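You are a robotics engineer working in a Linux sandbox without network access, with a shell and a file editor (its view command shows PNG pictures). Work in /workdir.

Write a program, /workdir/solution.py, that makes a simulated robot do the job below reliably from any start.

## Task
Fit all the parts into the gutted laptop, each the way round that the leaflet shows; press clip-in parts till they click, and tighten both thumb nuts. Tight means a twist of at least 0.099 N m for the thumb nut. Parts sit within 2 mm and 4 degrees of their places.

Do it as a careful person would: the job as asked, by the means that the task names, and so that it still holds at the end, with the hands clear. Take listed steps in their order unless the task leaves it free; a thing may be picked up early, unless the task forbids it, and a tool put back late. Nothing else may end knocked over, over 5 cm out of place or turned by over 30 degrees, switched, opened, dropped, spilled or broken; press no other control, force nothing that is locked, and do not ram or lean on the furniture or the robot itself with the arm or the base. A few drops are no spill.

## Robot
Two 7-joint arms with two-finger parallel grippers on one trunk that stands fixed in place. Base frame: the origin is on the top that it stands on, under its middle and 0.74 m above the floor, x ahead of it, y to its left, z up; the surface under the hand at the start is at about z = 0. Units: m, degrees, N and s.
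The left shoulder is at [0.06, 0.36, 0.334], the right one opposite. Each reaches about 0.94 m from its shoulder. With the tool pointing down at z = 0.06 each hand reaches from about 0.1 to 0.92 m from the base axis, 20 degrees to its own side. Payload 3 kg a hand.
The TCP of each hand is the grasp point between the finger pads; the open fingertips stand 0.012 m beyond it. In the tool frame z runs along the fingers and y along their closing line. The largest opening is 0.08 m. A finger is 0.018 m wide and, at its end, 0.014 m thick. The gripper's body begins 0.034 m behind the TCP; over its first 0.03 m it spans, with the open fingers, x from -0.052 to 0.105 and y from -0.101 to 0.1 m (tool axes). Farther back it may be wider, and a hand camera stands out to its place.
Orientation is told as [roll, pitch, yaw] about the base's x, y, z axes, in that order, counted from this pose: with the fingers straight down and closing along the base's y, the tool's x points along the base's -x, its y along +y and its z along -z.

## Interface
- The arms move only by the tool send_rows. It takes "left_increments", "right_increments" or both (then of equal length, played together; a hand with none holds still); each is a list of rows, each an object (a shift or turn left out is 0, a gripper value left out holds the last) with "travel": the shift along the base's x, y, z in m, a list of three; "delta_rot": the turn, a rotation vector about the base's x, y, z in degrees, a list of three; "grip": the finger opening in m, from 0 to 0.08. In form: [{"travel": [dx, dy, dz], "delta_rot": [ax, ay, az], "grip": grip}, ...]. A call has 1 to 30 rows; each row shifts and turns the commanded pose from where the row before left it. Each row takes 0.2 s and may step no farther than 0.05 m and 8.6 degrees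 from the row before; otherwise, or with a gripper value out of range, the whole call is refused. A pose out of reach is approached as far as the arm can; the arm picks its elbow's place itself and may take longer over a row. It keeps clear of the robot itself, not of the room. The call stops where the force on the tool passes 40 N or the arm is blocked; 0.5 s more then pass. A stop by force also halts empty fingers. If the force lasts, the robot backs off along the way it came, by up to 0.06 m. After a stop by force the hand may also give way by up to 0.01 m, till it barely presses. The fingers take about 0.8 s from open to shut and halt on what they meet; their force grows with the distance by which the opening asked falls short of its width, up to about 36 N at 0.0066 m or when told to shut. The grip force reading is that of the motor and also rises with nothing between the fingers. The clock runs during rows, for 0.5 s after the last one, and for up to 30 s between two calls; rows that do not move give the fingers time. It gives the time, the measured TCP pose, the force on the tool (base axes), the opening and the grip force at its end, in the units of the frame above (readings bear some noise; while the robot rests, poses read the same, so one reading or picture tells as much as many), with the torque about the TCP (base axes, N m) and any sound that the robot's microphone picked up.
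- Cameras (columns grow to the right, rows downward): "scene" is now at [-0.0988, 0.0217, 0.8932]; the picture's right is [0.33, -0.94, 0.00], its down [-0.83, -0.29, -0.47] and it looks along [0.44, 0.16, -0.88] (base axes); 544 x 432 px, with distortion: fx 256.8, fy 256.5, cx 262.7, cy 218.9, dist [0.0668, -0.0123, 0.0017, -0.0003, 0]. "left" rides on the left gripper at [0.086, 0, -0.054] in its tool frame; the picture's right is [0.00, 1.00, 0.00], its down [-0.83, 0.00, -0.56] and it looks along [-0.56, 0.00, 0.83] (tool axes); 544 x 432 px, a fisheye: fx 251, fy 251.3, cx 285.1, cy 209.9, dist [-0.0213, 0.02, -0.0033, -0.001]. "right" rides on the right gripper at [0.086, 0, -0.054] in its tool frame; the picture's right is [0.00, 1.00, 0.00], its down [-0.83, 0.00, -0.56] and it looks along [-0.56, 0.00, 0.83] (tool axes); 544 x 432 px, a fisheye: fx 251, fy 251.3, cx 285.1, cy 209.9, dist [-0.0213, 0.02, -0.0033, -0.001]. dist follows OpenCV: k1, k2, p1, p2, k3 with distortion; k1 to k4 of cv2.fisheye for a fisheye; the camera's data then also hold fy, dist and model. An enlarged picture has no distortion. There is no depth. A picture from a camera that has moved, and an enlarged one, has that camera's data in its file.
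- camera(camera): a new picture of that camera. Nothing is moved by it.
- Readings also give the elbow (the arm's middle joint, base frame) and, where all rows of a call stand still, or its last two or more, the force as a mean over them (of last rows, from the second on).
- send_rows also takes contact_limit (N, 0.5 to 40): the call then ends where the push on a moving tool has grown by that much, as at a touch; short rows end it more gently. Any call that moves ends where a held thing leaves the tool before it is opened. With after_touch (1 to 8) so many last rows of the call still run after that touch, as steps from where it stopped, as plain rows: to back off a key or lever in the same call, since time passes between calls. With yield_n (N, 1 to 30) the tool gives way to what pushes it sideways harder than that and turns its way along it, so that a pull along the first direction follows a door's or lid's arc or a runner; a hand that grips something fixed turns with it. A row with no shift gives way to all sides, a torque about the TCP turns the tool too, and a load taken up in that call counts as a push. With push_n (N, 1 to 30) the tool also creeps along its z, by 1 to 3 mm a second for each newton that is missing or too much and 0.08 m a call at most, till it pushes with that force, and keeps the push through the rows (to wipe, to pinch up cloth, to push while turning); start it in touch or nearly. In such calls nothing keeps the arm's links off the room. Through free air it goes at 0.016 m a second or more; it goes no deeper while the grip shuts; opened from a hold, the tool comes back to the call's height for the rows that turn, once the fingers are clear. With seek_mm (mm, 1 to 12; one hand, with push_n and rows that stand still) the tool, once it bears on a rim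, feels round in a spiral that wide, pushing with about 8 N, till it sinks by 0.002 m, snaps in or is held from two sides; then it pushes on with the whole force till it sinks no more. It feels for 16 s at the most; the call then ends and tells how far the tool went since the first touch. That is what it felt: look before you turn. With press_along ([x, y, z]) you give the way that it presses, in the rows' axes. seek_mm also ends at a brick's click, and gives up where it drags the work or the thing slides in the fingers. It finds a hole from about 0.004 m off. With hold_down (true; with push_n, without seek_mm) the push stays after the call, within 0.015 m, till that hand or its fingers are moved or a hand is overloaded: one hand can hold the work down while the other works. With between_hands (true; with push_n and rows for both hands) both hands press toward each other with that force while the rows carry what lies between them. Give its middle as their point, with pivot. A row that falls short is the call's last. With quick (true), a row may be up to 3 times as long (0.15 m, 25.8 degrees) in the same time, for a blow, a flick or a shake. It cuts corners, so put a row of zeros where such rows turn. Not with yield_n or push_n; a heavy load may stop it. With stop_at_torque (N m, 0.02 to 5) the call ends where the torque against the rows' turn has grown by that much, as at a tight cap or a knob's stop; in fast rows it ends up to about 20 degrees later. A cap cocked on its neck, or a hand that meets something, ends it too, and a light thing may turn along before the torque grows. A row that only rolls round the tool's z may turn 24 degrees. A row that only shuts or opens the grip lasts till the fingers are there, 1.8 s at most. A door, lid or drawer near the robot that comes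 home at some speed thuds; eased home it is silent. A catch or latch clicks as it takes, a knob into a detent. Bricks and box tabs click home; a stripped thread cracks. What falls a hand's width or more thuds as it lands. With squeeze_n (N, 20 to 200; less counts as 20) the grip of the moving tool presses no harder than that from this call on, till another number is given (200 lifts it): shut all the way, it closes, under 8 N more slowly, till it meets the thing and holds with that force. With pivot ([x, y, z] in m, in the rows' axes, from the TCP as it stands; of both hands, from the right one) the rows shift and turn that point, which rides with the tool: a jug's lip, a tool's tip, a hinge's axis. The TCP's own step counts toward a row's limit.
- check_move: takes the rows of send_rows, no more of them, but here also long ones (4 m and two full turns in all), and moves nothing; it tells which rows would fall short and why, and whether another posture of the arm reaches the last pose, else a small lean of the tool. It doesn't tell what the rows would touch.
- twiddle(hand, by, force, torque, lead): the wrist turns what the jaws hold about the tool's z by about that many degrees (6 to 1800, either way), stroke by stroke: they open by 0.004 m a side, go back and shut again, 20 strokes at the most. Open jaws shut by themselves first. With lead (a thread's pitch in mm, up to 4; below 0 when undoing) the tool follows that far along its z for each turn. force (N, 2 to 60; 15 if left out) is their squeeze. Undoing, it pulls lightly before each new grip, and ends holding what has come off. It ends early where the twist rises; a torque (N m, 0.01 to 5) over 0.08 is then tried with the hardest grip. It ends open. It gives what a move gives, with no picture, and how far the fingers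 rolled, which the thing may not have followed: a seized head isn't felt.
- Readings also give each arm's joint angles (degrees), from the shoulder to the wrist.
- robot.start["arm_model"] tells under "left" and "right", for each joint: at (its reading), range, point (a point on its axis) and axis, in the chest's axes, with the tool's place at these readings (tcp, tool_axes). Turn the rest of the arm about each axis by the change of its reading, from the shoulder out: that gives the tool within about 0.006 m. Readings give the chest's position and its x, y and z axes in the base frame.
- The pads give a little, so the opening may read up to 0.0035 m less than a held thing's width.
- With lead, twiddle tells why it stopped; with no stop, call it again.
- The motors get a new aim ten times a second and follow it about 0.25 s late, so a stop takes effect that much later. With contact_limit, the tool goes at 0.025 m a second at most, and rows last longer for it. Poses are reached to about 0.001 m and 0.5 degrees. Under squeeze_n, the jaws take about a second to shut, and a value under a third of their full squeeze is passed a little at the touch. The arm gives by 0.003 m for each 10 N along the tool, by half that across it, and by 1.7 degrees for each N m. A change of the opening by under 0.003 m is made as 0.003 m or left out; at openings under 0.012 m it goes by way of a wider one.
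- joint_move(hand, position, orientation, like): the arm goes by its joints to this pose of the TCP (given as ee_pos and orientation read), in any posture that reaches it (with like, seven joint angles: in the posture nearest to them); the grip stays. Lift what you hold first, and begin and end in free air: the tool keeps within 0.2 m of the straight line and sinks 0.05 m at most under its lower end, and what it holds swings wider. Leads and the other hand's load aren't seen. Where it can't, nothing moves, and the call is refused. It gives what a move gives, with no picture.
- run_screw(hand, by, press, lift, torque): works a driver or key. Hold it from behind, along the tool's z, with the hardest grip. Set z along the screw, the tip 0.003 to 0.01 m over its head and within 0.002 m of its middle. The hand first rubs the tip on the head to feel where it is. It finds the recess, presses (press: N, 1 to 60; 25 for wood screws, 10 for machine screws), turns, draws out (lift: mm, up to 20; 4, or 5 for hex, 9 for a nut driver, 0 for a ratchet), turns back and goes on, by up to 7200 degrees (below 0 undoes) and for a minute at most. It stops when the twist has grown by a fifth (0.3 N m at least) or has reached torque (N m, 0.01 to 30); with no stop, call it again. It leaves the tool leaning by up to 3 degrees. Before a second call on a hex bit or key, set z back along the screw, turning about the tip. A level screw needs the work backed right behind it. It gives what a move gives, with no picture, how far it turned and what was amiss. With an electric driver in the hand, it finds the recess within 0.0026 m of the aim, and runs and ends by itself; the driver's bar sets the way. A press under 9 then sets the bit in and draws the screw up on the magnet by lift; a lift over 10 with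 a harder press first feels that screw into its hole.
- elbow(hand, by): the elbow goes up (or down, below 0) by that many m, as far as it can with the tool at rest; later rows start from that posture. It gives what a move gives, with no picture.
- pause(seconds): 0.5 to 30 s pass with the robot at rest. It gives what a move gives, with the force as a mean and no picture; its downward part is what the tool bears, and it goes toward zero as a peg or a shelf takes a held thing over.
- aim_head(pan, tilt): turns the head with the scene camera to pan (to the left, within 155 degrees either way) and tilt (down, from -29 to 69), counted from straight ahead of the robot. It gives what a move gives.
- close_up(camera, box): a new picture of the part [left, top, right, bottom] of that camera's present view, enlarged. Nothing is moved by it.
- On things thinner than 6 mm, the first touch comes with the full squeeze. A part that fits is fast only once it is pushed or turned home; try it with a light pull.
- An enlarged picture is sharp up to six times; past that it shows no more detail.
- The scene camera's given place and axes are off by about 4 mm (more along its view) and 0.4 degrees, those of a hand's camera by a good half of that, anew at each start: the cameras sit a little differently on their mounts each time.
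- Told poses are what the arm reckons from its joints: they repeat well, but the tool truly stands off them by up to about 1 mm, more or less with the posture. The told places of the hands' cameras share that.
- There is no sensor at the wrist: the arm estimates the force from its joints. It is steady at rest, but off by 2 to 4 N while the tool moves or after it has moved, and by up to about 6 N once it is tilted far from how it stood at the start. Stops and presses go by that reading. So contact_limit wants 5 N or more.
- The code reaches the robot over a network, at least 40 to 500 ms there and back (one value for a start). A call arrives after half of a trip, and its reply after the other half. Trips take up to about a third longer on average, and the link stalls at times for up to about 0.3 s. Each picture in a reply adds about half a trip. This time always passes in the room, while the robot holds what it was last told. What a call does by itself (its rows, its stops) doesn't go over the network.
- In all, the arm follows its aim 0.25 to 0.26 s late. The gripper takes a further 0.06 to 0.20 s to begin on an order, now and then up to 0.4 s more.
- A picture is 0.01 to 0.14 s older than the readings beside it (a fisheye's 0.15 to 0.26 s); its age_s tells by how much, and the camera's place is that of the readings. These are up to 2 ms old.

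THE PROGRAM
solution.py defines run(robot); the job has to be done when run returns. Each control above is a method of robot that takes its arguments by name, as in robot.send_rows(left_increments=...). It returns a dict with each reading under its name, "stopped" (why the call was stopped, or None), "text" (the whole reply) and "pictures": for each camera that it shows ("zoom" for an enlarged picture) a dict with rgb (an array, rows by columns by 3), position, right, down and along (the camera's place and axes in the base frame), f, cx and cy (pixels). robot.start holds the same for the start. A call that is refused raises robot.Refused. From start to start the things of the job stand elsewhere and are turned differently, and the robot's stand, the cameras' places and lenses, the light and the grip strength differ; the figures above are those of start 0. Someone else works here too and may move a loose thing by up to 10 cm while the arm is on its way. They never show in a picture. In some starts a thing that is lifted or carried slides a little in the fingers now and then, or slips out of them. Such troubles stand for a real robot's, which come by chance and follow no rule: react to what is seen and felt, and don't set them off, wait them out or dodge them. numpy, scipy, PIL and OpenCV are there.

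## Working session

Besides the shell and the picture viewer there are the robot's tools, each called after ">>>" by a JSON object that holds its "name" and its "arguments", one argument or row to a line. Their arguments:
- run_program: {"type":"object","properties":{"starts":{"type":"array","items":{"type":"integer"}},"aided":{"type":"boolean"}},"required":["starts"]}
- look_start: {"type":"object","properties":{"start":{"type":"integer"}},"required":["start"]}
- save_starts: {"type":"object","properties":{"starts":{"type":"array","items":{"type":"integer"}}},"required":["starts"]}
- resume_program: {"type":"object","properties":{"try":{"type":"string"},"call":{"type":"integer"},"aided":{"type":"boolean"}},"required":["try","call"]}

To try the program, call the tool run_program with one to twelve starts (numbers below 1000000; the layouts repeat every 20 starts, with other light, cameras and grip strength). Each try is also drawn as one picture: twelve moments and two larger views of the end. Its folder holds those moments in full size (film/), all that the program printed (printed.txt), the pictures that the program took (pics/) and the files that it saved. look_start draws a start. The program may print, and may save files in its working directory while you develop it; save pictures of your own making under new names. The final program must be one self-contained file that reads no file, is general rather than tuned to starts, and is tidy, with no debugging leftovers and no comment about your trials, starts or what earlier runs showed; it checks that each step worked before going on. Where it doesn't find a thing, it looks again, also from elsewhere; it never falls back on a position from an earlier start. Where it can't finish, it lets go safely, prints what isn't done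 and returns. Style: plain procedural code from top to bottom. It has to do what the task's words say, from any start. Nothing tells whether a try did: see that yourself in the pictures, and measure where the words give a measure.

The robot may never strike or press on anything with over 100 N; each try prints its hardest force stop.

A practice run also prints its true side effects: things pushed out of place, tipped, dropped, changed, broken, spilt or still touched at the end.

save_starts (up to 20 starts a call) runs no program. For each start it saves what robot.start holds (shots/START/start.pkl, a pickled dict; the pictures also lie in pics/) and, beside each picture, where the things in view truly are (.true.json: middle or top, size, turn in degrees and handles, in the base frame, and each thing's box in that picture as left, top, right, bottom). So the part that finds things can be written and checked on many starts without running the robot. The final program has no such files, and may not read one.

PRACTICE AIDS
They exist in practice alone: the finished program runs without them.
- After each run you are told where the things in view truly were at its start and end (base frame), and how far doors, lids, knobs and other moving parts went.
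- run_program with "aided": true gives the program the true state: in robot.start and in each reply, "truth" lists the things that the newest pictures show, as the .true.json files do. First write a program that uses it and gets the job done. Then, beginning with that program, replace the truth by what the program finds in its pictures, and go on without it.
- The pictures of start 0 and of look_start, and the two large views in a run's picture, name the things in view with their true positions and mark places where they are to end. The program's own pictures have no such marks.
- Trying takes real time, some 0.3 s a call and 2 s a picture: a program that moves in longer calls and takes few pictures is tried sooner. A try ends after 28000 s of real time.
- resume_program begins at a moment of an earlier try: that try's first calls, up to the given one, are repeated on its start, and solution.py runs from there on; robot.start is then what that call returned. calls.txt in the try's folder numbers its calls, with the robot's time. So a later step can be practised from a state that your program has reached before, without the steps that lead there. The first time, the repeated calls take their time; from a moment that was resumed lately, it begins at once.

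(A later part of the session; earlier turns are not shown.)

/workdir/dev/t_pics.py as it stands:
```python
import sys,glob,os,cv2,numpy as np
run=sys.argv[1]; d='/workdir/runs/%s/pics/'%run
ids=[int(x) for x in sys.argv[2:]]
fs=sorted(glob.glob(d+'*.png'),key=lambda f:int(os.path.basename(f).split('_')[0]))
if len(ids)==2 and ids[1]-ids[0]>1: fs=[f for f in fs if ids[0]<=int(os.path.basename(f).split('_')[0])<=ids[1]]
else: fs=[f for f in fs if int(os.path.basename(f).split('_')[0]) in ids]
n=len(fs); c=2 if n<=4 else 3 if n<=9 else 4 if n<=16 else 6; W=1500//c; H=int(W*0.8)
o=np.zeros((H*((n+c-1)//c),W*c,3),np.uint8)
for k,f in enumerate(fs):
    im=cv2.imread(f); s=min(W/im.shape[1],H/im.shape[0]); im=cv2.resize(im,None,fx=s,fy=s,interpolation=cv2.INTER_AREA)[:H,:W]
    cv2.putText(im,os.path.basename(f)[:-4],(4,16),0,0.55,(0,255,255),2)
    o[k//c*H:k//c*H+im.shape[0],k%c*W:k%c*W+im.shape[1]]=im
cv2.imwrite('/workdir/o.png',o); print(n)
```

```bash
cd /workdir; cat src/60_locating.py
```

```text
# ---------------------------------------------------------------- where the things are

laptop = {"fitted": [], "lost": False, "slid": np.zeros(3)}     # also its pose, and its relief seen from above
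seen = {}       # for each kind of part, where loose ones seem to be, the surest first: (score, pose)
step = {"absent": []}       # the step in hand: what has failed where, and how far the part has got
DRIFT = doubt(0.25, 0.2, 0.05, 0.08)        # what a move of the arm adds to the doubt about a thing's pose


def moved(model, pose, sharp=True):
    return [dict(shape, rim=shape["rim"] @ pose[:2, :2].T + pose[:2, 3], low=shape["low"] + pose[2, 3],
                 high=shape["high"] + pose[2, 3], sharp=shape["sharp"] and sharp) for shape in model]


def corners(model):
    return np.vstack([np.c_[shape["rim"], np.full(len(shape["rim"]), shape[level])]
                      for shape in model for level in ("low", "high")])


def levelled(pose, level):
    return flat(pose[0, 3], pose[1, 3], level, heading(pose))


def tilt(pose):
    return np.degrees(np.arccos(min(1, abs(pose[2, 2]))))


def within(kind, pose, point, margin=0.0):
    rim = MODELS[kind][0]["rim"]
    return (np.abs(carry(inv(pose), point)[..., :2]) < rim.max(0) + margin).all(-1)


def in_laptop(point, margin=0.0):
    return "pose" in laptop and within("laptop", laptop["pose"], point, margin)


def add_to_laptop(shapes):
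    """Let the laptop's model grow by what has been fitted."""
    MODELS["laptop"] = MODELS["laptop"] + shapes
    laptop["relief"] = np.maximum(paint(MODELS["laptop"], lambda p: p[..., :2] / MM + 200, (400, 400))[1], 0)


def ground_at(points):
    """The height of the table, or of the laptop and its fitted parts, under each point."""
    return sample(laptop["relief"], carry(inv(laptop["pose"]), points)[:, :2] / MM + 200, cv2.INTER_NEAREST)[:, 0]


def could_lie(kind, pose):
    """Whether a loose part can be here: on the table, and not in the place of a fitted twin."""
    twins = [laptop["pose"] @ place for name, place in laptop["fitted"] if name == proper(kind)]
    return pose[0, 3] > room["front"] - 0.02 and room_gap(pose[None, :3, 3])[0] > 0 \
        and all(apart(pose, twin) > 0.015 for twin in twins)


def part_of_another(kind, pose):
    """Whether this is where a larger part lies that is yet to be fitted; an upset part may be like a smaller one."""
    others = [name for name, *_ in STEPS[len(laptop["fitted"]):]
              if name != proper(kind) and (kind in UPSET or radius(MODELS[name]) > radius(MODELS[kind]))]
    return any(score > 0.2 and within(name, place, pose[:3, 3]) for name in others for score, place in seen[name][:1])


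def with_backdrop(view):
    """Note with the view how the laptop alone would look in it."""
    if "backdrop" not in view:
        view["backdrop"] = paint(MODELS["laptop"], lambda p: project(view, carry(laptop["pose"], p)),
                                 view["hidden"].shape)[0]
        view["expected"] = dict(view, rgb=view["backdrop"] / arms[view["hand"]]["gain"], maps={})
    return view


def outline_fit(kind, pose, view, aslant):
    """Fit a thing roughly, lying level or perhaps on something: (share of its edges found, pose)."""
    reach = max(3 * MM, radius(MODELS[kind]) / 20)
    level, _, share = fit(MODELS[kind], pose, doubt(4, 5, 4 if kind == "main board" else 0.5, 6), view, reach)
    tried = [(share, level)]
    if aslant and share < 0.7:
        for x, y in ((0, 0), (12, 0), (-12, 0), (0, 12), (0, -12)):
            tilted, _, share = fit(MODELS[kind], pose @ frame(axes=turn(x, y)), doubt(4, 5, 8, 6), view, reach)
            tried.append((share - 0.05, tilted))
    return max(tried, key=lambda t: t[0])


def sightings(kind, views, near, reach):
    """Where the views show a loose thing of this kind, on the table or in the laptop: (score, pose, kind)."""
    usual_level = TRAY if proper(kind) in CARDS else 5 * MM * (kind == "main board")
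    level, found = usual_level if near is None else max(near[2, 3], 0), []
    for view, inside in itertools.product(views, (False, True)):
        start = flat(*(view["point"] if near is None else near[:3, 3])[:2], TRAY if inside else level, -90)
        if not inside or in_laptop(start[:3, 3], reach):
            for score, pose in search(kind, view, start, reach, 40 if kind == "laptop" else 180)[:12]:
                if could_lie(kind, pose) and in_laptop(pose[:3, 3]) == inside:
                    usual = search(kind, with_backdrop(view)["expected"], pose, 4 * MM, 5) if inside else []
                    score -= usual[0][0] if usual else 0
                    found.append((score * (0.4 if part_of_another(kind, pose) else 1), pose, view))
    if near is not None and in_laptop(near[:3, 3]) and level > 5 * MM and MODELS[kind][0]["colour"] in (DARK, GREY):
        found.append((0.5, near, views[0]))     # its colour hardly tells it from the laptop's floor
    checked = []
    for rank, (score, pose, view) in enumerate(sorted(found, key=lambda f: -f[0])[:12]):
        share, pose = outline_fit(kind, pose, view, rank < 3 and "pose" in laptop)
        checked.append((score * share * 0.5 ** sum(apart(pose, place) < 0.012 for place in step["absent"]), pose))
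    return distinct([(score, pose, kind) for score, pose in checked if score > (0.5 if kind in UPSET else 0.15)])


def distinct(found):
    """The surest of the sightings in each place, the surest first."""
    kept = []
    for sighting in sorted(found, key=lambda f: -f[0]):
        if all(apart(sighting[1], better[1]) > 0.015 for better in kept):
            kept.append(sighting)
    return kept


def however_it_lies(kind, views, near, reach):
    """Sightings of a part, upright or upset; the plain shape of an upset one counts for less."""
    upset = [found for name in UPSET if proper(name) == kind and "pose" in laptop
             for found in sightings(name, views, near, reach)]
    weight = 0.45 if kind in CARDS else 0.7
    return distinct(sightings(kind, views, near, reach) + [(weight * score, *rest) for score, *rest in upset])


def find_leaflet():
    """Find the leaflet's foot: a strip of light paper, as long as the sheet is wide, with bare table before it."""
    found, bright = [], [np.float32(view["rgb"] @ arms[view["hand"]]["gain"] > 3 * 135) for view in room["views"]]
    for yaw in range(-110, -69):
        axes = flat(room["back"] - 0.26, (room["left"] + room["right"]) / 2, 0, yaw)
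        ground = carry(axes, np.dstack(np.meshgrid(np.arange(-1, 1, 0.003), np.arange(-0.2, 0.2, 0.003), 0)))
        table, paper, count = 0, 0, 0.01
        for view, light in zip(room["views"], bright):
            pixels = project(view, ground)
            shown = sample(1 - view["hidden"], pixels, cv2.INTER_NEAREST) * (ground[..., 0] < room["back"] - 0.05)
            table = np.maximum(table, shown * sample(likeness(view, TABLE), pixels / 2))
            paper, count = paper + shown * sample(light, pixels), count + shown
        strip = int(LEAFLET / 0.003), 3
        score = cv2.blur(table, strip)[:-3] * cv2.blur(paper / count * (1 - table), strip)[3:]
        row, column = np.unravel_index(score.argmax(), score.shape)
        found.append((score.max(), flat(*ground[row + 2, column], yaw)))
    score, foot = max(found, key=lambda f: f[0])
    if score < 0.15:
        raise Trouble("the leaflet is not in sight")
    room["leaflet"] = foot


def take_stock(robot, kinds, turned=0):
    """Survey the table and note where the things of these kinds seem to be."""
    survey(robot, turned)
    if "leaflet" not in room:
        find_leaflet()
    for kind in sorted(kinds, key=lambda k: -radius(MODELS[k])):
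        seen[kind] = [found[:2] for found in however_it_lies(kind, room["views"], None, 0.25)[:4]]


def settle(kind, pose, view):
    """Fit a loose thing closely; where it seems to lie flat on the table or on the tray, use that knowledge."""
    model, eye = MODELS[kind], view["pose"][:3, 3]
    pose, spread, share = fit(model, pose, doubt(3, 4, 3, 4), view, 2.5 * MM)
    may_lean = kind == "main board" or step["absent"] and tilt(pose) > 6
    tried = [(share - (0.2 if may_lean else 0.35), (pose, spread, share))]
    top = carry(pose, (0, 0, model[0]["high"]))
    levels = [] if in_laptop(pose[:3, 3]) else [0, TRAY] if proper(kind) in CARDS else [0]
    for level in np.add(levels, arms[view["hand"]]["level"]):
        x, y, _ = eye + (top - eye) * (eye[2] - level - model[0]["high"]) / (eye[2] - top[2])
        found = fit(model, flat(x, y, level, heading(pose)), doubt(1.5, 0.35, 0.15, 2), view, 1.2 * MM)
        tried.append((found[2] - 0.02 * abs(pose[2, 3] - level) / (MM + 2 * np.sqrt(spread[2, 2])), found))
    return max(tried, key=lambda t: t[0])[1]


def look_over(robot, point, height, reach, turned=0):
    """A view of a point from above, by the handier arm that can get there; None if neither can."""
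    for hand in sorted(HANDS, key=lambda h: strain(h, point)):
        try:
            overlook(robot, hand, point, height, turned)
            return picture_of(robot, hand, point, reach)
        except Trouble as trouble:
            print(f"Looking with the other hand: {trouble}.")
    return None


def strain(hand, point):
    return abs(norm(arms[hand]["points"][0, :2] - point[:2]) - 0.46) + 0.08 * arms[hand]["parked"]


def locate(robot, kind):
    """Find a loose part where it was last seen, or else anywhere on the table: (how it lies, its pose, the view)."""
    doubtful = []
    if len(step["absent"]) % 3 == 2:
        seen[kind] = []
    for turned, least in ((None, 0.28), (90, 0.17), (-90, 0.17)):
        if turned is not None:
            print(f"Looking all over the table for the {kind}.")
            take_stock(robot, [kind], turned)
            seen[kind] = sorted(seen[kind] + doubtful, key=lambda f: -f[0])[:4]
        while seen[kind]:
            near = seen[kind].pop(0)[1]
            for aside, height in ((0, 0.2), (100, 0.16)):
                view = look_over(robot, near[:3, 3], height, 0.16, aside)
                found = however_it_lies(kind, [with_backdrop(view)], near, 0.13) if view else []
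                good = [(name, pose) for score, pose, name in found if score > least and (
                    score > 0.7 * found[0][0] or in_laptop(pose[:3, 3]) and apart(pose, near) < 0.015)]
                if good:
                    name, pose = min(good, key=lambda g: (g[0] in UPSET) + apart(g[1], near))
                    seen[kind] = [(1, pose)] + [(s, p) for s, p in seen[kind] if apart(p, pose) > 0.015]
                    return name, settle(name, pose, view)[0], view
                doubtful += [sighting[:2] for sighting in found[:1]]
    step["absent"].clear()
    raise Trouble(f"the {kind} is nowhere to be seen")


def find_laptop(robot):
    """Find the laptop anew, by its rim and by whatever is fitted in it; give the view of it."""
    for turned in (0, 90, -90):
        view = look_over(robot, laptop["pose"][:3, 3], OVER_ALL, 0.3, turned)
        if not view:
            continue
        for _, pose in search("laptop", view, levelled(laptop["pose"], 0), 0.13, 40)[:3] + [(0, laptop["pose"])]:
            pose = fit(MODELS["laptop"], pose, doubt(8, 3, 0.3, 3), view, 9 * MM)[0]
            pose, _, share = fit(MODELS["laptop"], pose, doubt(3, 2, 0.3, 1), view, 2.5 * MM)
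            if share > 0.5:
                laptop["pose"] = pose
                measure_laptop(look_over(robot, pose[:3, 3], 0.15, 0.15, turned) or view, doubt(2.5, 1, 0.2, 0.6))
                return view
    raise Trouble("the laptop is not to be found")


def measure_laptop(view, spread, covered=()):
    """Correct the laptop's pose by a view in which it should be near where it was; give the covariance."""
    model = MODELS["laptop"] + list(covered)
    pose, unsure, share = fit(model, laptop["pose"], spread, view, 2 * np.sqrt(spread[0, 0]) + 0.6 * MM)
    if share < 0.6:
        pushed = fit(model, laptop["pose"], doubt(4, 0.6, 0.15, 1), view, 9 * MM)[0]
        pushed = fit(model, pushed, doubt(1.2, 0.6, 0.15, 0.3), view, 2 * MM)
        if pushed[2] > share + 0.1:
            pose, unsure, share = pushed
    laptop["lost"] = share < 0.33
    if laptop["lost"]:
        raise Trouble("the laptop is not where it was")
    laptop["pose"] = pose
    return unsure


def true_mount(views, place):
    """The camera's place on the hand and the laptop's pose that suit all the views, and each one's share of edges."""
    mount, coarse, fine = np.eye(4), doubt(6, 4, 0.4, 1), doubt(2, 2, 0.4, 0.5)
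    for spread, reach, asides in ((coarse, 9, 6), (coarse, 9, 6), (fine, 2.5, 0), (fine, 1, 0)):
        measured, shares = [], []
        for view in views:
            view["pose"] = view["told"] @ mount
            pose, unsure, share = fit(MODELS["laptop"], place, spread, view, reach * MM)
            for k in range(asides * (share < 0.85)):
                again = fit(MODELS["laptop"], frame(turn(z=60 * k)[0] * 5 * MM) @ place, spread, view, reach * MM)
                pose, unsure, share = again if again[2] > share + 0.03 else (pose, unsure, share)
            shares.append(share)
            if share > 0.3:
                scale = min(1, share / 0.8) ** 4 * inv(np.linalg.cholesky(unsure + DRIFT))
                measured.append((view["told"], inv(view["pose"]) @ pose, scale))

        def misses(x):
            truly = place @ flat(x[6], x[7], 0, x[8] / DEGREE)
            return np.concatenate([x[:6] / (5 * MM, 5 * MM, 5 * MM, 0.006, 0.006, 0.006)] + [
                scale @ difference(inv(told @ nudge(x[:6]) @ relative) @ truly) for told, relative, scale in measured])

        x = least_squares(misses, np.zeros(9), loss="soft_l1", x_scale=MM).x
        place, mount = place @ flat(x[6], x[7], 0, x[8] / DEGREE), nudge(x[:6])
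    return mount, place, np.array(shares)


def calibrate(robot, hand):
    """View the laptop from several sides, feel its floor, and work out how the camera truly sits on the hand."""
    spots = carry(laptop["pose"], np.array([(85, -70, 0), (85, 35, 0), (-15, 35, 0), (-44, -70, 0)]) * MM)
    spot = min(spots, key=lambda point: strain(hand, point) + (not has_way(hand, upright(*point[:2], 0.03, 0))) / 10)
    plain, place, views = bearing_of(hand, spot), laptop["pose"], []
    for aside, height, ahead in ((0, 0.25, 0.05), (30, 0.15, 0.06), (80, 0.09, -0.02), (150, 0.12, -0.04),
                                 (-40, 0.12, -0.05), (-160, 0.12, -0.04), (-80, 0.09, -0.02), (0, 0.075, 0)):
        pose = upright(*carry(flat(*spot[:2], height, plain + aside), (-ahead, 0, 0)), plain + aside)
        if has_way(hand, pose):
            go(robot, hand, [pose])
            views.append(picture_of(robot, hand, spot, 0.16))
    above = go(robot, hand, [upright(*spot[:2], CRUISE, plain + aside) for aside in (0, 45, -45, 90, -90)])
    grip(robot, hand, 0)
    floor = raised(above, 10 * MM + TIP - CRUISE)
    glide(robot, hand, raised(floor, 0.022))
    level = lower(robot, hand, raised(floor, -4 * MM), steer=False) - 4 * MM
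    glide(robot, hand, above)
    grip(robot, hand, 0.08)
    views.append(picture_of(robot, hand, spot, 0.16))
    laptop["lost"] = True
    if abs(level) > 3 * MM:
        raise Trouble(f"the {hand} hand does not feel the laptop's floor")
    mount, place, shares = true_mount(views, levelled(place, level))
    if np.sum(shares > 0.65) < max(3, len(views) - 2) or shares[-1] < 0.3:
        raise Trouble(f"the {hand} camera does not see the laptop where it was")
    arms[hand].update(mount=mount, level=level, true=True)
    laptop.update(pose=place, lost=False)
```

```bash
cd /workdir; sed -n 1,330p src/70_handling.py
```

```text
# ---------------------------------------------------------------- choosing how to take a part

LEANS = (0, 15, -15, 28, -24, -33, 38, 46)      # how the tool may lean over the table, the mildest first


def spare_depth(kind, tip):
    """By how much fingertips may stay over their aim and still hold the part."""
    return min(4, SIDES.get(kind, MODELS[kind][0]["high"] / MM) - tip - 1) * MM


def grips(kind):
    """Each way to hold a part while it is fitted: the tool's pose on the part, the width, how early to let go."""
    leans = LEANS[:1 if kind == "thumb nut" else 3 if kind in CARDS else 4]
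    for rank, (x, y, line, width, tip, early) in enumerate(GRIPS[kind]):
        for flip, lean in itertools.product((0, 180), leans):
            tool = flat(x * MM, y * MM, tip * MM, flip + 90 * (line == "x"))
            yield {"cost": 2 * min(rank, 1) + rank / 2 + abs(lean) / 5, "exact": True, "early": early * MM,
                   "tool": tool @ tips_at(4 * MM * np.sign(lean), 0, 0, 0, lean), "spare": spare_depth(kind, tip),
                   "width": width * MM, "opening": (width + (8 if kind == "main board" else 12)) * MM}


def rough_grips(kind):
    """Ways to hold a part just to move it: leaning, by its very end, or with one finger sweeping it to the other."""
    for x, y, wide, deep, tip in HANDLES[kind]:
        small, thin = max(wide, deep) < 21 and len(HANDLES[kind]) == 1, proper(kind) in CARDS
        for yaw, lean, (along, aside) in itertools.product(
                range(0, 360, 15), LEANS[:3] if thin else LEANS,
                ((0, 0), (0.5, 0), (-0.5, 0), (1, 0), (-1, 0), (0, 0.5), (0, -0.5), (0, 1), (0, -1))):
            shares = np.abs(turn(z=yaw)[:2, :2]) * (wide, deep) * MM
            (length, width), facing = shares.sum(1), shares[0, int(45 < yaw % 180 < 135)]
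            askew = 0 if kind in ROUND else 45 - abs(yaw % 90 - 45)
            reach = max(0, facing - length / 2 - (0.012 if length > 0.06 else 2 * MM if lean or thin else -2 * MM))
            if kind in ROUND:
                width, reach = wide * MM, 3 * MM
            most_askew = (45 * small if not along else 0) + 15 * (length < 0.06)
            if width < 0.069 and not (thin and aside) and askew <= most_askew:
                slack = abs(aside) * (0.068 - width)
                tool = flat(x * MM, y * MM, tip * MM, yaw) @ tips_at(
                    along * reach + 4 * MM * np.sign(lean), np.sign(aside) * slack / 2, 0, 0, lean)
                yield {"cost": abs(lean) / 10 + 3 * along ** 2 + 4 * abs(aside) + askew / 10, "exact": False,
                       "tool": tool, "spare": spare_depth(kind, tip), "width": width, "opening": width + 0.012 + slack}


def rolling_grips(kind, part):
    """Ways to take a part leaning far one way, so as to roll it on by leaning the other way."""
    _, _, width, _, tip = np.array(HANDLES[kind][0]) * MM
    for yaw, lean in itertools.product((90, 270), (-29, -24)):
        tool = flat(0, 0, tip, yaw) @ tips_at(-MM if kind in ROUND else -3 * MM, 0, 0, 0, lean)
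        if kind in ROUND or (part @ tool)[:3, 1] @ step["rolling"] > -0.5:
            yield {"cost": (lean + 29) / 2, "exact": False, "tool": tool, "spare": 2 * MM, "width": width,
                   "opening": width + 0.012}


def touches(kind, leans, cants=(0,)):
    """Ways to set the shut fingertips on a thing's top, perhaps canted onto the back of one finger."""
    x, y, top, wide, deep = np.array(TOPS[kind]) * MM
    for yaw, lean, cant, dx, dy in itertools.product(range(0, 360, 30), leans, cants, (0, 1, -1), (0, 1, -1)):
        canted = frame((0, 0, TIP), turn(x=cant)) @ frame((0, -0.013 * np.sign(cant), -TIP))
        yield {"cost": abs(lean) / 8 + abs(cant) / 2 + 3 * abs(dx) + 3 * abs(dy), "spare": 0, "opening": 0,
               "tool": tips_at(x + dx * wide, y + dy * deep, top, yaw, lean) @ canted}


def for_either_hand(holds):
    return sorted(((hold["cost"] + 0.5 * arms[hand]["parked"], hand, hold) for hold in holds for hand in HANDS),
                  key=lambda option: option[0])


def narrowed(kind, options):
    """The same options for a part that lies among other things, with the fingers barely open as well."""
    margin = (2.4 if kind in HEMMED_IN else 4) * MM
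    narrow = [(cost + 1.5, hand, dict(hold, opening=hold["width"] + margin)) for cost, hand, hold in options
              if hold["opening"] < hold["width"] + 0.013]
    return sorted(options + narrow, key=lambda option: option[0])


def variants(kind, pose):
    return [pose @ flat(0, 0, 0, spin) for spin in range(0, 360, ALIKE_AFTER.get(kind, 360))]


def undersides(tool, opening):
    """Points under the open fingertips, and under the hand's body where that comes as low."""
    tips = [(x, side * (opening / 2 + y), TIP) for x in (-0.008, 0, 0.008) for y in (0, 0.004, 0.008, 0.013)
            for side in (1, -1)]
    body = carry(tool, HAND_BALLS[:9, :3])[:, None] + HAND_BALLS[:9, 3, None, None] * np.array(
        [(0, 0, -1), (0.7, 0, -0.7), (-0.7, 0, -0.7), (0, 0.7, -0.7), (0, -0.7, -0.7)])
    return np.vstack([carry(tool, tips), body.reshape(-1, 3)])


def effort(hand, pose, hover, opening):
    """How awkward it is to come down to a pose; infinite where the hand cannot."""
    gap = hand_gap(pose, opening)
    joints = next(postures(hand, hover, pose, spare=0), None) if gap > 0 else None
    if joints is None:
        return np.inf
    beyond = np.maximum(0, [(abs(joints[0]) - 100) / 10, (50 - joints[3]) / 10, (joints[3] - 160) / 8, 8 - gap / MM])
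    return abs(joints[4]) / 50 + abs(joints[6] + 45) / 300 + beyond.sum()


def setback(hand, tool):
    """The cost of a pose of the tool for being like those that have failed in this step."""
    misses = [(who, difference(inv(tool) @ failed)) for who, failed in step["failed"]]
    return sum((3 + 3 * (who == hand)) * max(0, 1 - norm(miss[:3]) / 0.04 - norm(miss[3:]) / 0.8)
               for who, miss in misses)


def hindrance(kind, part, hold, view):
    """The cost of what is under the hand in a grip, as far as it is known or seen."""
    tool = part @ hold["tool"]
    points = undersides(tool, hold["opening"])
    blocked = (ground_at(points) + laptop["pose"][2, 3] - points[:, 2])[in_laptop(points)].max(initial=0)
    cost = blocked / MM + 10 * (blocked > hold["spare"] + MM)
    low = points[(points[:, 2] < 0.018) & ~within(kind, part, points, 3 * MM)]
    if view and len(low) and part[2, 3] < 5 * MM:
        bare = sample(likeness(view, TABLE), project(view, low * (1, 1, 0)) / 2, beyond=0.5)
        cost += step["wary"] * np.sum(1 - np.minimum(1, 2 * bare))
    return cost


def snags(seat, hold):
    """Whether a finger would pass under a tall neighbour of the seat, and so lift it on the way back."""
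    under = undersides(raised(seat @ hold["tool"], hold["early"]), hold["width"])
    return (ground_at(carry(laptop["pose"], under)) > np.maximum(under[:, 2] + MM, 0.02)).any()


def seatings(kind, seat, pose):
    """The grips with which each hand can set the part in its seat, with the laptop at this pose: (cost, hand, grip)."""
    found = []
    for cost, hand, hold in for_either_hand(grips(kind)):
        tool = pose @ seat @ hold["tool"]
        cost += effort(hand, tool, at_height(tool, CRUISE), hold["width"] + 4 * MM) + setback(hand, tool) / 2
        if np.isfinite(cost) and arms[hand]["true"] and not snags(seat, hold):
            found.append((cost, hand, hold))
    return sorted(found, key=lambda option: option[0])


def best_plan(kind, parts, options, view=None, limit=np.inf):
    """The cheapest of the options (cost, hand, grip) on any of the part's like poses: (cost, hand, part, grip)."""
    best = limit, None, None, None
    for (cost, hand, hold), part in itertools.product(options, parts):
        tool = part @ hold["tool"]
        if cost < best[0] - 0.3:
            cost += hindrance(kind, part, hold, view) + setback(hand, tool)
        if cost < best[0] - 0.3:
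            cost += effort(hand, tool, backed(tool, CRUISE), hold["opening"])
        if cost < best[0] - 0.3 and has_way(hand, backed(tool, CRUISE), tool):
            best = cost, hand, part, hold
    return best


def cramped_grip(kind, part, view):
    """The grip that leaves the arm most room in a narrow place, with the way there: (hand, grip), or None."""
    found = []
    for cost, hand, hold in for_either_hand(rough_grips(kind)):
        tool = part @ hold["tool"]
        gap = min(hand_gap(tool, hold["opening"]), 0.012)
        if gap > 3 * MM and hindrance(kind, part, hold, view) < 8:
            for least, joints in odd_postures(hand, backed(tool, tool[2, 3] + 0.026), tool):
                if least > 4 * MM and balls(hand, joints)[:, 0].min() > room["front"] - 0.14:
                    found.append((cost + setback(hand, tool) - min(gap, least) / MM, hand, hold, joints))
    for _, hand, hold, joints in sorted(found, key=lambda f: f[0])[:12]:
        way = winding_route(hand, joints)
        if way:
            return hand, dict(hold, way=way)
    return None


def clear_places(robot, hand, kind, part):
    """Poses in which the part would lie well apart on the bare table, the nearest first, each with a view of it."""
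    low, high = corners(MODELS[kind]).min(0), corners(MODELS[kind]).max(0)
    foot = np.array(list(itertools.product(*np.linspace(low, high, 7).T[:2], [0])))
    areas = [np.array([0.38, y, 0]) for y in np.arange(room["right"] + 0.2, room["left"] - 0.15, 0.2)]
    ends, own = np.array([part, laptop["pose"] @ step["seat"]])[:, :3, 3], arms[hand]["points"][0, 1]
    for area in sorted(areas, key=lambda a: abs(a[1] - own) + norm(a - ends, axis=1).sum())[:6]:
        view = None if in_laptop(area, -0.05) else look_over(robot, area, OVER_ALL, 0.3)
        if not view:
            continue
        grid = np.dstack(np.meshgrid(*[np.arange(-0.3, 0.3, 0.004)] * 2, 0)) + area
        table = (likeness(view, TABLE) > 0.3) & (view["hidden"][::2, ::2] == 0)
        bare = sample(np.uint8(table), project(view, grid) / 2)
        away = 0.004 * cv2.distanceTransform(np.pad(cv2.medianBlur(bare, 3), 1), cv2.DIST_L2, 3)[1:-1, 1:-1]
        spots, places = sorted(grid[::7, ::7][away[::7, ::7] > 0.03], key=lambda s: norm(s - area)), []
        for spot, yaw in itertools.product(spots, range(0, 360, 45)):
            place = flat(spot[0], spot[1], arms[hand]["level"], yaw) @ frame(-foot.mean(0))
            covered = carry(place, foot)
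            if sample(away, (covered - grid[0, 0])[:, :2] / 0.004).min() > 0.025 and elbow_room(covered) > 0.04:
                places.append((place, view))
        yield from places[:300]


def clear_place(robot, hand, kind, part, hold, options):
    """A clear place where this hand can lay the part, and from which it can be taken in one of the options; or None."""
    for place, view in clear_places(robot, hand, kind, part):
        if best_plan(kind, [place], [(0, hand, hold)], view, 3)[1] \
                and best_plan(kind, [place], options, view, options[0][0] + 3)[1]:
            return place
    return None


# ---------------------------------------------------------------- taking and setting down a part

def view_of(robot, hand, kind, pose):
    middle = carry(pose, corners(MODELS[kind]).mean(0))
    return with_backdrop(picture_of(robot, hand, middle, 1.15 * radius(MODELS[kind]) + 0.012))


def pick(robot, hand, kind, part, hold):
    """Look at the part from above and from the grip's own side, close on it, and lift it."""
    def aim(height):
        tool = part @ hold["tool"]
        return backed(tool, tool[2, 3] + height)

    step["failed"].append((hand, aim(0)))
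    hover = backed(aim(0), CRUISE + 0.01)
    if "way" in hold:
        wind_in(robot, hand, hold["way"])
    else:
        go(robot, hand, [at_height(hover @ frame((-ahead, 0, 0)), hover[2, 3]) for ahead in (0.06, 0.03, 0, -0.03)])
    grip(robot, hand, hold["opening"] + 0.02)
    view = view_of(robot, hand, kind, part)
    for guess in [part] + [pose for _, pose in search(kind, view, part, 0.01, 2)[:1]]:
        part, spread, share = settle(kind, guess, view)
        if share > 0.35:
            break
    if share < 0.35 or not search(kind, view, part, 2 * MM, 2):
        step["failed"][-1] = None, aim(0)
        step["absent"].append(part)
        raise Trouble(f"the {kind} is not where it was")
    if "way" not in hold:
        go(robot, hand, [backed(aim(0), CRUISE)], aim(0))
    glide(robot, hand, aim(0.026), pace=0.015)
    lower(robot, hand, aim(0.016), 10 * MM)
    view = view_of(robot, hand, kind, part)
    part, spread, share = fit(MODELS[kind], part, spread + DRIFT, view, 1.5 * MM)
    if share < 0.3 and hold["exact"]:
        raise Trouble(f"the {kind} is not where it was")
    if kind == "hinge cover" and hold["exact"] and fit(HOLLOW, part, DRIFT, dict(view, contrary=1), 0.5 * MM)[2] > 0.8:
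        step["reversed"] = True
        raise Trouble("the hinge cover lies on its back")
    grip(robot, hand, hold["opening"])
    if lower(robot, hand, aim(0), 3.5 * MM) > hold["spare"]:
        step["wary"] *= 4
        raise Trouble(f"the fingers met something on their way to the {kind}")
    grip(robot, hand, hold["width"] + 1.5 * MM)
    grip(robot, hand, hold["width"] - 2 * MM)
    gap = grip(robot, hand, 0)
    if gap < 5 * MM or gap > hold["width"] + 1.5 * MM or hold["exact"] and gap < hold["width"] - 4.5 * MM:
        grip(robot, hand, max(hold["opening"], gap + 4 * MM))
        raise Trouble(f"the fingers did not close on the {kind}")
    in_hand = inv(tool_pose(hand)) @ part
    rim = carry(in_hand, corners(MODELS[kind]))
    rim = rim[np.argmax(rim @ np.array(list(itertools.product((-1, 1), repeat=3))).T, axis=0)]
    arms[hand]["load"] = dict(hold, kind=kind, taken=in_hand, pose=in_hand, home=tool_pose(hand), gap=gap,
                              balls=np.c_[rim, np.full(8, 4 * MM)])
    seen[proper(kind)].pop(0)
    glide(robot, hand, backed(tool_pose(hand), tool_pose(hand)[2, 3] + 0.012), pace=0.004)
    rise(robot, hand)
    check_load(robot, hand)
    step["failed"].pop()


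def play(in_hand, *sigmas):
    """The covariance of a held part's pose, from millimetres and degrees along the tool's axes at the fingertips."""
    back, arm = in_hand[:3, :3].T, np.cross(np.eye(3), in_hand[:3, 3] - (0, 0, TIP))
    change = np.block([[back, -back @ arm], [0 * back, back]]) * np.multiply(sigmas, [MM] * 3 + [DEGREE] * 3)
    return change @ change.T


def holding(hand):
    load = arms[hand]["load"]
    return load is not None and now[hand + "_finger_gap"] > max(2 * MM, load["gap"] - (4 * MM if load["exact"] else 1))


def check_load(robot, hand):
    """See how the part sits in the fingers; believe in a change only if it also shows against another background."""
    load, firm = arms[hand]["load"], ((0.15, 0.3, 0.15, 0.5, 0.3, 0.4), 0.7)
    shifted, slid = ((0.2, 0.8, 0.4, 3, 0.5, 1.5), 2), ((1.5, 0.8, 3, 3, 8, 1.5), 4)

    def best_of(*guesses):
        tool, tried = tool_pose(hand), []
        view = dict(view_of(robot, hand, load["kind"], tool @ load["taken"]), contrary=0.8)
        for in_hand, (sigmas, reach), handicap in guesses:
            pose, _, share = fit(MODELS[load["kind"]], tool @ in_hand, play(in_hand, *sigmas), view, reach * MM)
            tried.append((share + 0.1 * (share > 0.9) - handicap, handicap, inv(tool) @ pose))
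        return max(tried, key=lambda t: t[0])

    if not holding(hand):
        raise Trouble(f"the {load['kind']} has slipped out")
    if not load["exact"]:
        return
    taken = load["taken"]
    share, changed, load["pose"] = best_of((taken, firm, 0), (taken, shifted, 0.07), (taken, slid, 0.25))
    if changed:
        glide(robot, hand, raised(tool_pose(hand), 0.012), pace=0.006)
        share, _, load["pose"] = best_of((taken, firm, 0), (load["pose"], firm, 0.05))
        load["taken"] = load["pose"]
    if share < 0.25 or tilt(load["tool"] @ load["pose"]) > 7:
        raise Trouble(f"the {load['kind']} has slid too far in the fingers")


def check_laptop(robot, hand, point, spread, covered=()):
    """Measure the laptop's pose from where the hand is; give the covariance."""
    camera, load = carry(tool_pose(hand), CAMERA[:3, 3]), arms[hand]["load"]
    view = picture_of(robot, hand, point + 0.3 * (camera - point) * (1, 1, 0), 0.12)
    for shape in MODELS[load["kind"]][:3] if load else []:
        hide(view, carry(tool_pose(hand) @ load["pose"], corners([shape])), 5)
    return measure_laptop(view, spread, covered)


def set_in(robot, hand, seat, resting, leeway=0.0):
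    """Line the held part up over its seat and lower it till it rests, with leeway at the last try; give how high."""
    load = arms[hand]["load"]

    def aim(height):
        tool = laptop["pose"] @ seat @ inv(load["pose"])
        askew = np.degrees(np.arcsin(tool[2, 1])) * (load["kind"] in CARDS)
        return raised(tool @ frame((0, 0, TIP), turn(x=askew)) @ frame((0, 0, -TIP)), height)

    def line_up(unsure):
        check_load(robot, hand)
        return check_laptop(robot, hand, (laptop["pose"] @ seat)[:3, 3], unsure) + DRIFT

    step["failed"].append((hand, laptop["pose"] @ seat @ load["tool"]))
    go(robot, hand, [at_height(aim(0), CRUISE)], aim(0))
    unsure = line_up(doubt(1.5, 0.6, 0.15, 0.3))
    glide(robot, hand, aim(0.03), pace=0.01)
    lower(robot, hand, aim(0.022), 4 * MM)
    unsure = line_up(unsure)
    lower(robot, hand, aim(0.011), 4 * MM)
    for x, y, last in [(0, 0, 0), (0, 0, 0), (0.8, 0, 0), (-0.8, 0, 0), (0, 0.8, 0), (0, -0.8, 0), (0, 0, 1)]:
        unsure = line_up(unsure)
```

```bash
cd /workdir; ls runs/091_start216/pics | grep png | sort -n | tail -60 | tr '\n' ' '; sed -n 330,700p src/70_handling.py
```

```text
1970_zoom.png 1974_zoom.png 1975_zoom.png 1979_zoom.png 1980_zoom.png 1995_zoom.png 1996_zoom.png 2017_zoom.png 2020_zoom.png 2025_zoom.png 2037_zoom.png 2040_zoom.png 2042_zoom.png 2043_zoom.png 2047_zoom.png 2048_zoom.png 2052_zoom.png 2053_zoom.png 2067_zoom.png 2068_zoom.png 2092_zoom.png 2095_zoom.png 2112_zoom.png 2115_zoom.png 2120_zoom.png 2122_zoom.png 2125_zoom.png 2130_zoom.png 2157_zoom.png 2159_zoom.png 2162_zoom.png 2167_zoom.png 2171_zoom.png 2180_zoom.png 2184_zoom.png 2196_zoom.png 2201_zoom.png 2205_zoom.png 2218_zoom.png 2223_zoom.png 2228_zoom.png 2233_zoom.png 2239_zoom.png 2244_zoom.png 2256_zoom.png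 2258_zoom.png 2261_zoom.png 2265_zoom.png 2277_zoom.png 2279_zoom.png 2285_zoom.png 2290_zoom.png 2302_zoom.png 2304_zoom.png 2311_zoom.png 2317_zoom.png 2328_zoom.png 2330_zoom.png 2334_zoom.png 2338_zoom.png         unsure = line_up(unsure)
        lower(robot, hand, frame((x * MM, y * MM, 0)) @ aim(max(4 * MM, resting + leeway + 1.5 * MM)), 1.5 * MM)
        left = lower(robot, hand, aim(load["early"]), 1.5 * MM, steer=False) + load["early"]
        if left < resting + last * leeway:
            return left
        glide(robot, hand, raised(tool_pose(hand), max(3 * MM, 0.013 - left)), pace=0.004)
    laptop["lost"], step["reversed"] = True, load["kind"] in BLOCKS
    raise Trouble(f"the {load['kind']} does not go into its place")


def let_go(robot, hand, room_to_open):
    load = arms[hand]["load"]
    grip(robot, hand, max(0.015, max(load["width"], load["gap"]) + 2 * room_to_open))
    arms[hand]["load"] = None
    glide(robot, hand, raised(tool_pose(hand), 0.018), pace=0.006)


def lay_down(robot, hand, tool):
    """Lower the held part till it stands, with the tool at this pose, and leave it there."""
    load = arms[hand]["load"]
    go(robot, hand, [backed(tool, CRUISE)], tool)
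    glide(robot, hand, backed(tool, tool[2, 3] + 0.016), pace=0.01)
    lower(robot, hand, tool)
    seen[proper(load["kind"])].insert(0, (1, tool_pose(hand) @ load["pose"]))
    let_go(robot, hand, 4 * MM)


def roll_over(robot, hand, kind, part, hold):
    """Take a part, lean far the other way over bare table, and let it tip: a card right over, a block by a quarter."""
    yaw, lean = heading(hold["tool"]), 80 if proper(kind) in CARDS + ("speaker",) else 46
    leaning = tips_at(0, 0, 0, yaw, lean)
    lowest = min(carry(leaning @ inv(hold["tool"]), corners(MODELS[kind]))[:, 2].min(),
                 (carry(leaning, HAND_BALLS[:, :3])[:, 2] - HAND_BALLS[:, 3]).min() - 4 * MM * (lean > 46), 0)
    release = dict(hold, tool=raised(leaning, MM - lowest))
    for place, view in clear_places(robot, hand, kind, part):
        tool = place @ release["tool"]
        hover, wrist = upright(*tool[:2, 3], CRUISE, heading(tool), 40), carry(tool, HAND_BALLS[:, :3])
        if hindrance(kind, place, release, view) < 1 and not in_laptop(wrist[wrist[:, 2] < 0.12], 0.07).any() \
                and effort(hand, tool, hover, hold["opening"]) < 2 and has_way(hand, hover, tool) \
                and (lean > 46 or best_plan(kind, [place], [(0, hand, hold)], view, 3)[1]):
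            pick(robot, hand, kind, part, hold)
            go(robot, hand, [hover], tool)
            glide(robot, hand, raised(tool, 0.012), pace=0.01)
            lower(robot, hand, tool)
            seen[proper(kind)].insert(0, (1, place))
            step.update(reversed=False, rolling=tool[:3, 1])
            let_go(robot, hand, 3 * MM)
            glide(robot, hand, hover, pace=0.01)
            return
    step["failed"].append((hand, part @ hold["tool"]))
    raise Trouble(f"there is no room to turn the {kind} over")


def come_down(robot, kind, pose, holds):
    """Bring a hand's shut fingertips just over their place in the handiest of these holds: (hand, the tool's pose)."""
    _, hand, _, hold = best_plan(kind, [pose], for_either_hand(holds))
    if not hand:
        raise Trouble(f"no hand can touch the {kind}")
    tool = pose @ hold["tool"]
    step["failed"].append((hand, tool))
    go(robot, hand, [backed(tool, CRUISE)], tool)
    grip(robot, hand, 0)
    glide(robot, hand, backed(tool, tool[2, 3] + 0.014), pace=0.015)
    lower(robot, hand, backed(tool, tool[2, 3] + 6 * MM), 4 * MM)
    return hand, tool


def press(robot, kind, place, clicked=False):
    """Press a part in its place; tell whether it is home, as a clip-in part is only once it has clicked."""
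    hand, tool = come_down(robot, kind, laptop["pose"] @ place, touches(kind, LEANS[:4]))
    rest = force(hand)
    lower(robot, hand, raised(tool, -2.5 * MM), steer=False)
    gap = push(robot, hand, rest, 32 if kind in CLIP_IN else 12, step["heard"]) - tool[2, 3]
    glide(robot, hand, backed(tool, tool[2, 3] + 0.02), pace=0.01)
    return gap < 1.5 * MM if kind not in CLIP_IN else snapped(step["heard"]) or clicked and gap < MM


def elbow_room(points):
    """How far the nearest of these points is from the room's things, the arms' feet and the table's edge."""
    feet = np.array([arms[hand]["points"][0, :2] for hand in HANDS])
    return min(room_gap(points).min(), norm(points[:, None, :2] - feet, axis=2).min() - 0.09,
               points[:, 0].min() - room["front"])


def crowding(points):
    """How badly a part with these corners is hemmed in."""
    return -elbow_room(points) - elbow_room(points.mean(0, keepdims=True)) + 0.1 * in_laptop(points, 0.01).any()


def draw_out(robot, kind, part):
    """Bear on a part that cannot be gripped where it lies and draw it toward the open table."""
    hand, tool = come_down(robot, kind, part, touches(kind, LEANS, (0, 25, -25)))
    rim, shifts = carry(part, corners(MODELS[kind])), [turn(z=way) @ (0.05, 0, 0) for way in range(0, 360, 20)]
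    lower(robot, hand, raised(tool, -2.5 * MM), steer=False)
    for shift in sorted(shifts, key=lambda s: crowding(rim + s) + abs(part[0, 3] + s[0] - 0.38) / 3)[:9]:
        joints = solve(hand, frame(shift) @ tool, posture(hand))
        if joints is not None and clearance(hand, joints, arms[other(hand)]["resting"]) > -4 * MM \
                and min(hand_gap(frame(share * shift) @ tool, 0) for share in (0.2, 0.5, 1)) > 0:
            send(robot, hand, rows_to(hand, frame(shift) @ tool_pose(hand), 3 * MM), push_n=10, press_along=[0, 0, -1])
            break
    send(robot, hand, [{"travel": [0, 0, 6 * MM]}] * 3)
    rise(robot, hand)


def sweeps(kind, part, view):
    """Ways for the end of a speaker to push a part out over bare table: (cost, its pose, the shift)."""
    rim = carry(part, corners(MODELS[kind]))
    for way, side, far in itertools.product(range(0, 360, 5), (0, 180), (0.07, 0.11, 0.15)):
        ahead = turn(z=way)[:, 0]
        behind = ((rim - part[:3, 3]) @ ahead).min() - 0.018
        start = flat(*(part[:3, 3] + behind * ahead), way + side) @ frame((0, 0.013, 1.5 * MM))
        both = np.vstack([rim, carry(start, corners(MODELS["speaker"]))])
        swept = np.vstack([both + share * far * ahead for share in np.linspace(0, 1, 8)])
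        if elbow_room(swept) > 2 * MM and not in_laptop(swept, 4 * MM).any():
            ground = swept[~within(kind, part, swept, 4 * MM)] * (1, 1, 0)
            bare = sample(likeness(view, TABLE), project(view, ground) / 2, beyond=0.5) > 0.2
            yield 50 * crowding(rim + far * ahead) - 10 * bare.mean(), start, far * ahead


def rake_plan(kind, part, view, speaker, sight):
    """The best sweep for which a hand can take the speaker by its other end: (hand, its pose, grip, start, shift)."""
    ends, plans = [g for g in rough_grips("speaker") if g["tool"][1, 3] > 0.02 and g["opening"] < 0.04], []
    for (cost, start, shift), (more, hand, hold) in itertools.product(sweeps(kind, part, view), for_either_hand(ends)):
        low = np.array([point for point in undersides(start @ hold["tool"], 0.025) if point[2] < 0.035])
        near = sum(in_laptop(np.vstack([low, low + shift]), margin * MM).any() for margin in range(1, 7))
        if near < 6:
            plans.append((cost + more + near + setback(hand, start @ hold["tool"]), hand, hold, start, shift))
    for _, hand, hold, start, shift in sorted(plans, key=lambda plan: plan[0]):
        first, last = start @ hold["tool"], frame(shift) @ start @ hold["tool"]
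        if hand_gap(first, 0.025) > 0 and has_way(hand, backed(first, CRUISE), first, last, backed(last, CRUISE)):
            pose = best_plan("speaker", variants("speaker", speaker), [(0, hand, hold)], sight)[2]
            if pose is not None:
                return hand, pose, hold, start, shift
    raise Trouble(f"the {kind} lies out of reach")


def rake_out(robot, kind, part, view):
    """Push a small part that no finger can reach toward the open table with a speaker, and put that back."""
    hand, speaker, hold, start, shift = rake_plan(kind, part, view, *locate(robot, "speaker")[1:])
    pick(robot, hand, "speaker", speaker, hold)
    tool = start @ hold["tool"]
    step["failed"].append((hand, tool))
    go(robot, hand, [backed(tool, CRUISE)], tool, frame(shift) @ tool)
    glide(robot, hand, backed(tool, tool[2, 3] + 0.016), pace=0.01)
    if lower(robot, hand, tool) > 3 * MM:
        raise Trouble(f"the speaker does not get down beside the {kind}")
    seen[proper(kind)].insert(0, (1, frame(shift) @ part))
    glide(robot, hand, frame(shift) @ tool, pace=0.005)
    glide(robot, hand, frame(0.9 * shift) @ tool, pace=0.005)
    lay_down(robot, hand, arms[hand]["load"]["home"])


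def hooks(way):
    """Ways to set the shut fingertips inside the laptop's wall that leads when it slides this way."""
    wall = np.abs(turn(z=way)[:2, 0]) @ MODELS["laptop"][0]["rim"].max(0)
    for aside, flip in itertools.product((0.019, -0.019), (0, 180)):
        yield {"cost": 0, "spare": 0, "opening": 0,
               "tool": flat(0, 0, 0, way) @ tips_at(wall - 0.016, aside, 0.014, flip)}


def slide_laptop(robot, steps):
    """Slide the laptop a little, over bare table, where that makes the seats of these steps easier to reach."""
    view, start = find_laptop(robot), laptop["pose"]
    rim = carry(start, edge_points([block(0, 0, 345, 235, 0, 0, FLOOR)])[::10, :3])

    def hardship(shift):
        swept = np.vstack([rim + share * shift for share in (0.5, 1)])
        bare = sample(likeness(view, TABLE), project(view, swept[~in_laptop(swept, 0.008)]) / 2) if shift.any() else 1
        costs = [seatings(kind, seat, frame(shift) @ start) for kind, seat in steps]
        return sum(c[0][0] if c else 30 for c in costs) + 25 * np.sum(bare < 0.15) / len(rim) \
            + 100 * (elbow_room(rim + shift) < min(0.005, elbow_room(rim)))

    best = hardship(np.zeros(3)) - 2, None, None
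    for way, far in itertools.product(range(0, 360, 90), (SLIDE, 0.6 * SLIDE)):
        shift = turn(z=heading(start) + way) @ (far, 0, 0)
        holds = [hold for hold in hooks(way) if hand_gap(frame(1.1 * shift) @ start @ hold["tool"], 0) > 0]
        farther = norm(laptop["slid"] + shift) > 1.1 * SLIDE
        if (not farther or apart(frame(shift) @ start, laptop["home"]) < SLIDE) \
                and best_plan("laptop", [start], for_either_hand(holds), None, 6)[1]:
            best = min(best, (hardship(shift) + 15 * farther, shift, holds), key=lambda option: option[0])
    _, shift, holds = best
    if holds:
        hand, tool = come_down(robot, "laptop", start, holds)
        if lower(robot, hand, tool) > 2 * MM:
            raise Trouble("the fingers do not get behind the laptop's wall")
        laptop["lost"], way = True, shift / norm(shift)
        for _ in range(8):
            gone = (tool_pose(hand) - tool)[:3, 3] @ way - 4 * MM
            if gone < norm(shift) - 3 * MM:
                send(robot, hand, rows_to(hand, frame((norm(shift) - gone) * way) @ tool_pose(hand), 2 * MM) + [{}])
        laptop["slid"] += gone * way
        send(robot, hand, [{"travel": (-2 * MM * way).tolist()}] * (1 if now["stopped"] else 4))
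        rise(robot, hand)
        find_laptop(robot)


def screw_down(robot, hand, left):
    """Run the nut down its stud, of which so much is left, and tighten it; tell whether the twist was reached."""
    start, (low, high) = tool_pose(hand), arms[hand]["range"][6]
    quarter = arms[hand]["load"] and low + 10 < posture(hand)[6] + 90 * mirror(hand) < high - 10
    send(robot, hand, [{"delta_rot": [0, 0, -10]}] * 9 if quarter else [{}])
    arms[hand]["load"], to_go = None, 360 * (left / PITCH + 2)
    while to_go > 0 and not now["stopped"]:
        now.update(robot.twiddle(hand=hand, by=float(np.clip(to_go, 120, 720)), lead=PITCH / MM, torque=TIGHT))
        to_go -= max(now["fingers rolled"], 120)
    reached = "torque" in str(now["stopped"])
    now.update(robot.twiddle(hand=hand, by=120, lead=PITCH / MM, torque=1.25 * TIGHT, force=36))
    reached = reached or "torque" in str(now["stopped"])
    glide(robot, hand, raised(tool_pose(hand), 0.018), pace=0.006)
    if apart(start, tool_pose(hand)) > 3 * MM:
        find_laptop(robot)
    return reached


def tighten_again(robot, seat, place):
    """Come down over a nut that stands on its stud and go on turning it; tell whether the twist was reached."""
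    nut = laptop["pose"] @ flat(*place[:2, 3], min(place[2, 3], seat[2, 3] + 2 * MM))
    _, hand, _, hold = best_plan("thumb nut", [nut], for_either_hand(grips("thumb nut")))
    if not hand:
        raise Trouble("no hand reaches the thumb nut")
    tool = nut @ hold["tool"]
    go(robot, hand, [at_height(tool, CRUISE)], tool)
    grip(robot, hand, hold["width"] + 8 * MM)
    lower(robot, hand, tool)
    return screw_down(robot, hand, max(0, place[2, 3] - seat[2, 3]))


def inspect(robot, hand, kind, seat, over):
    """Where the part lies in the laptop, if that is in its seat and about so far over it; else None."""
    point, expected = (laptop["pose"] @ seat)[:3, 3], raised(seat, over)
    for turned in heading(tool_pose(hand)) - bearing_of(hand, point) + np.array([0, 120]):
        overlook(robot, hand, point, 0.1, turned)
        grip(robot, hand, 0.06)
        check_laptop(robot, hand, point, doubt(1.2, 0.6, 0.15, 0.3), moved(MODELS[kind], expected, False))
        view = view_of(robot, hand, kind, laptop["pose"] @ expected)
        tried = [fit(MODELS[kind], laptop["pose"] @ raised(expected, more), doubt(1.5, 0.7, 1.5, 2), view, 2 * MM)
                 for more in ((0, 3 * MM, 6 * MM) if kind == "thumb nut" else (0,))]
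        pose, _, share = max(tried, key=lambda t: t[2] - 20 * t[0][2, 3])
        place = inv(laptop["pose"]) @ pose
        if share > 0.42 and apart(place, seat) < 1.7 * MM and abs(heading(place)) < 3.5 and tilt(place) < 6:
            return place
    return None
```

```bash
cd /workdir; python dev/t_pics.py 091_start216 2215 2267
```

```text
10
```

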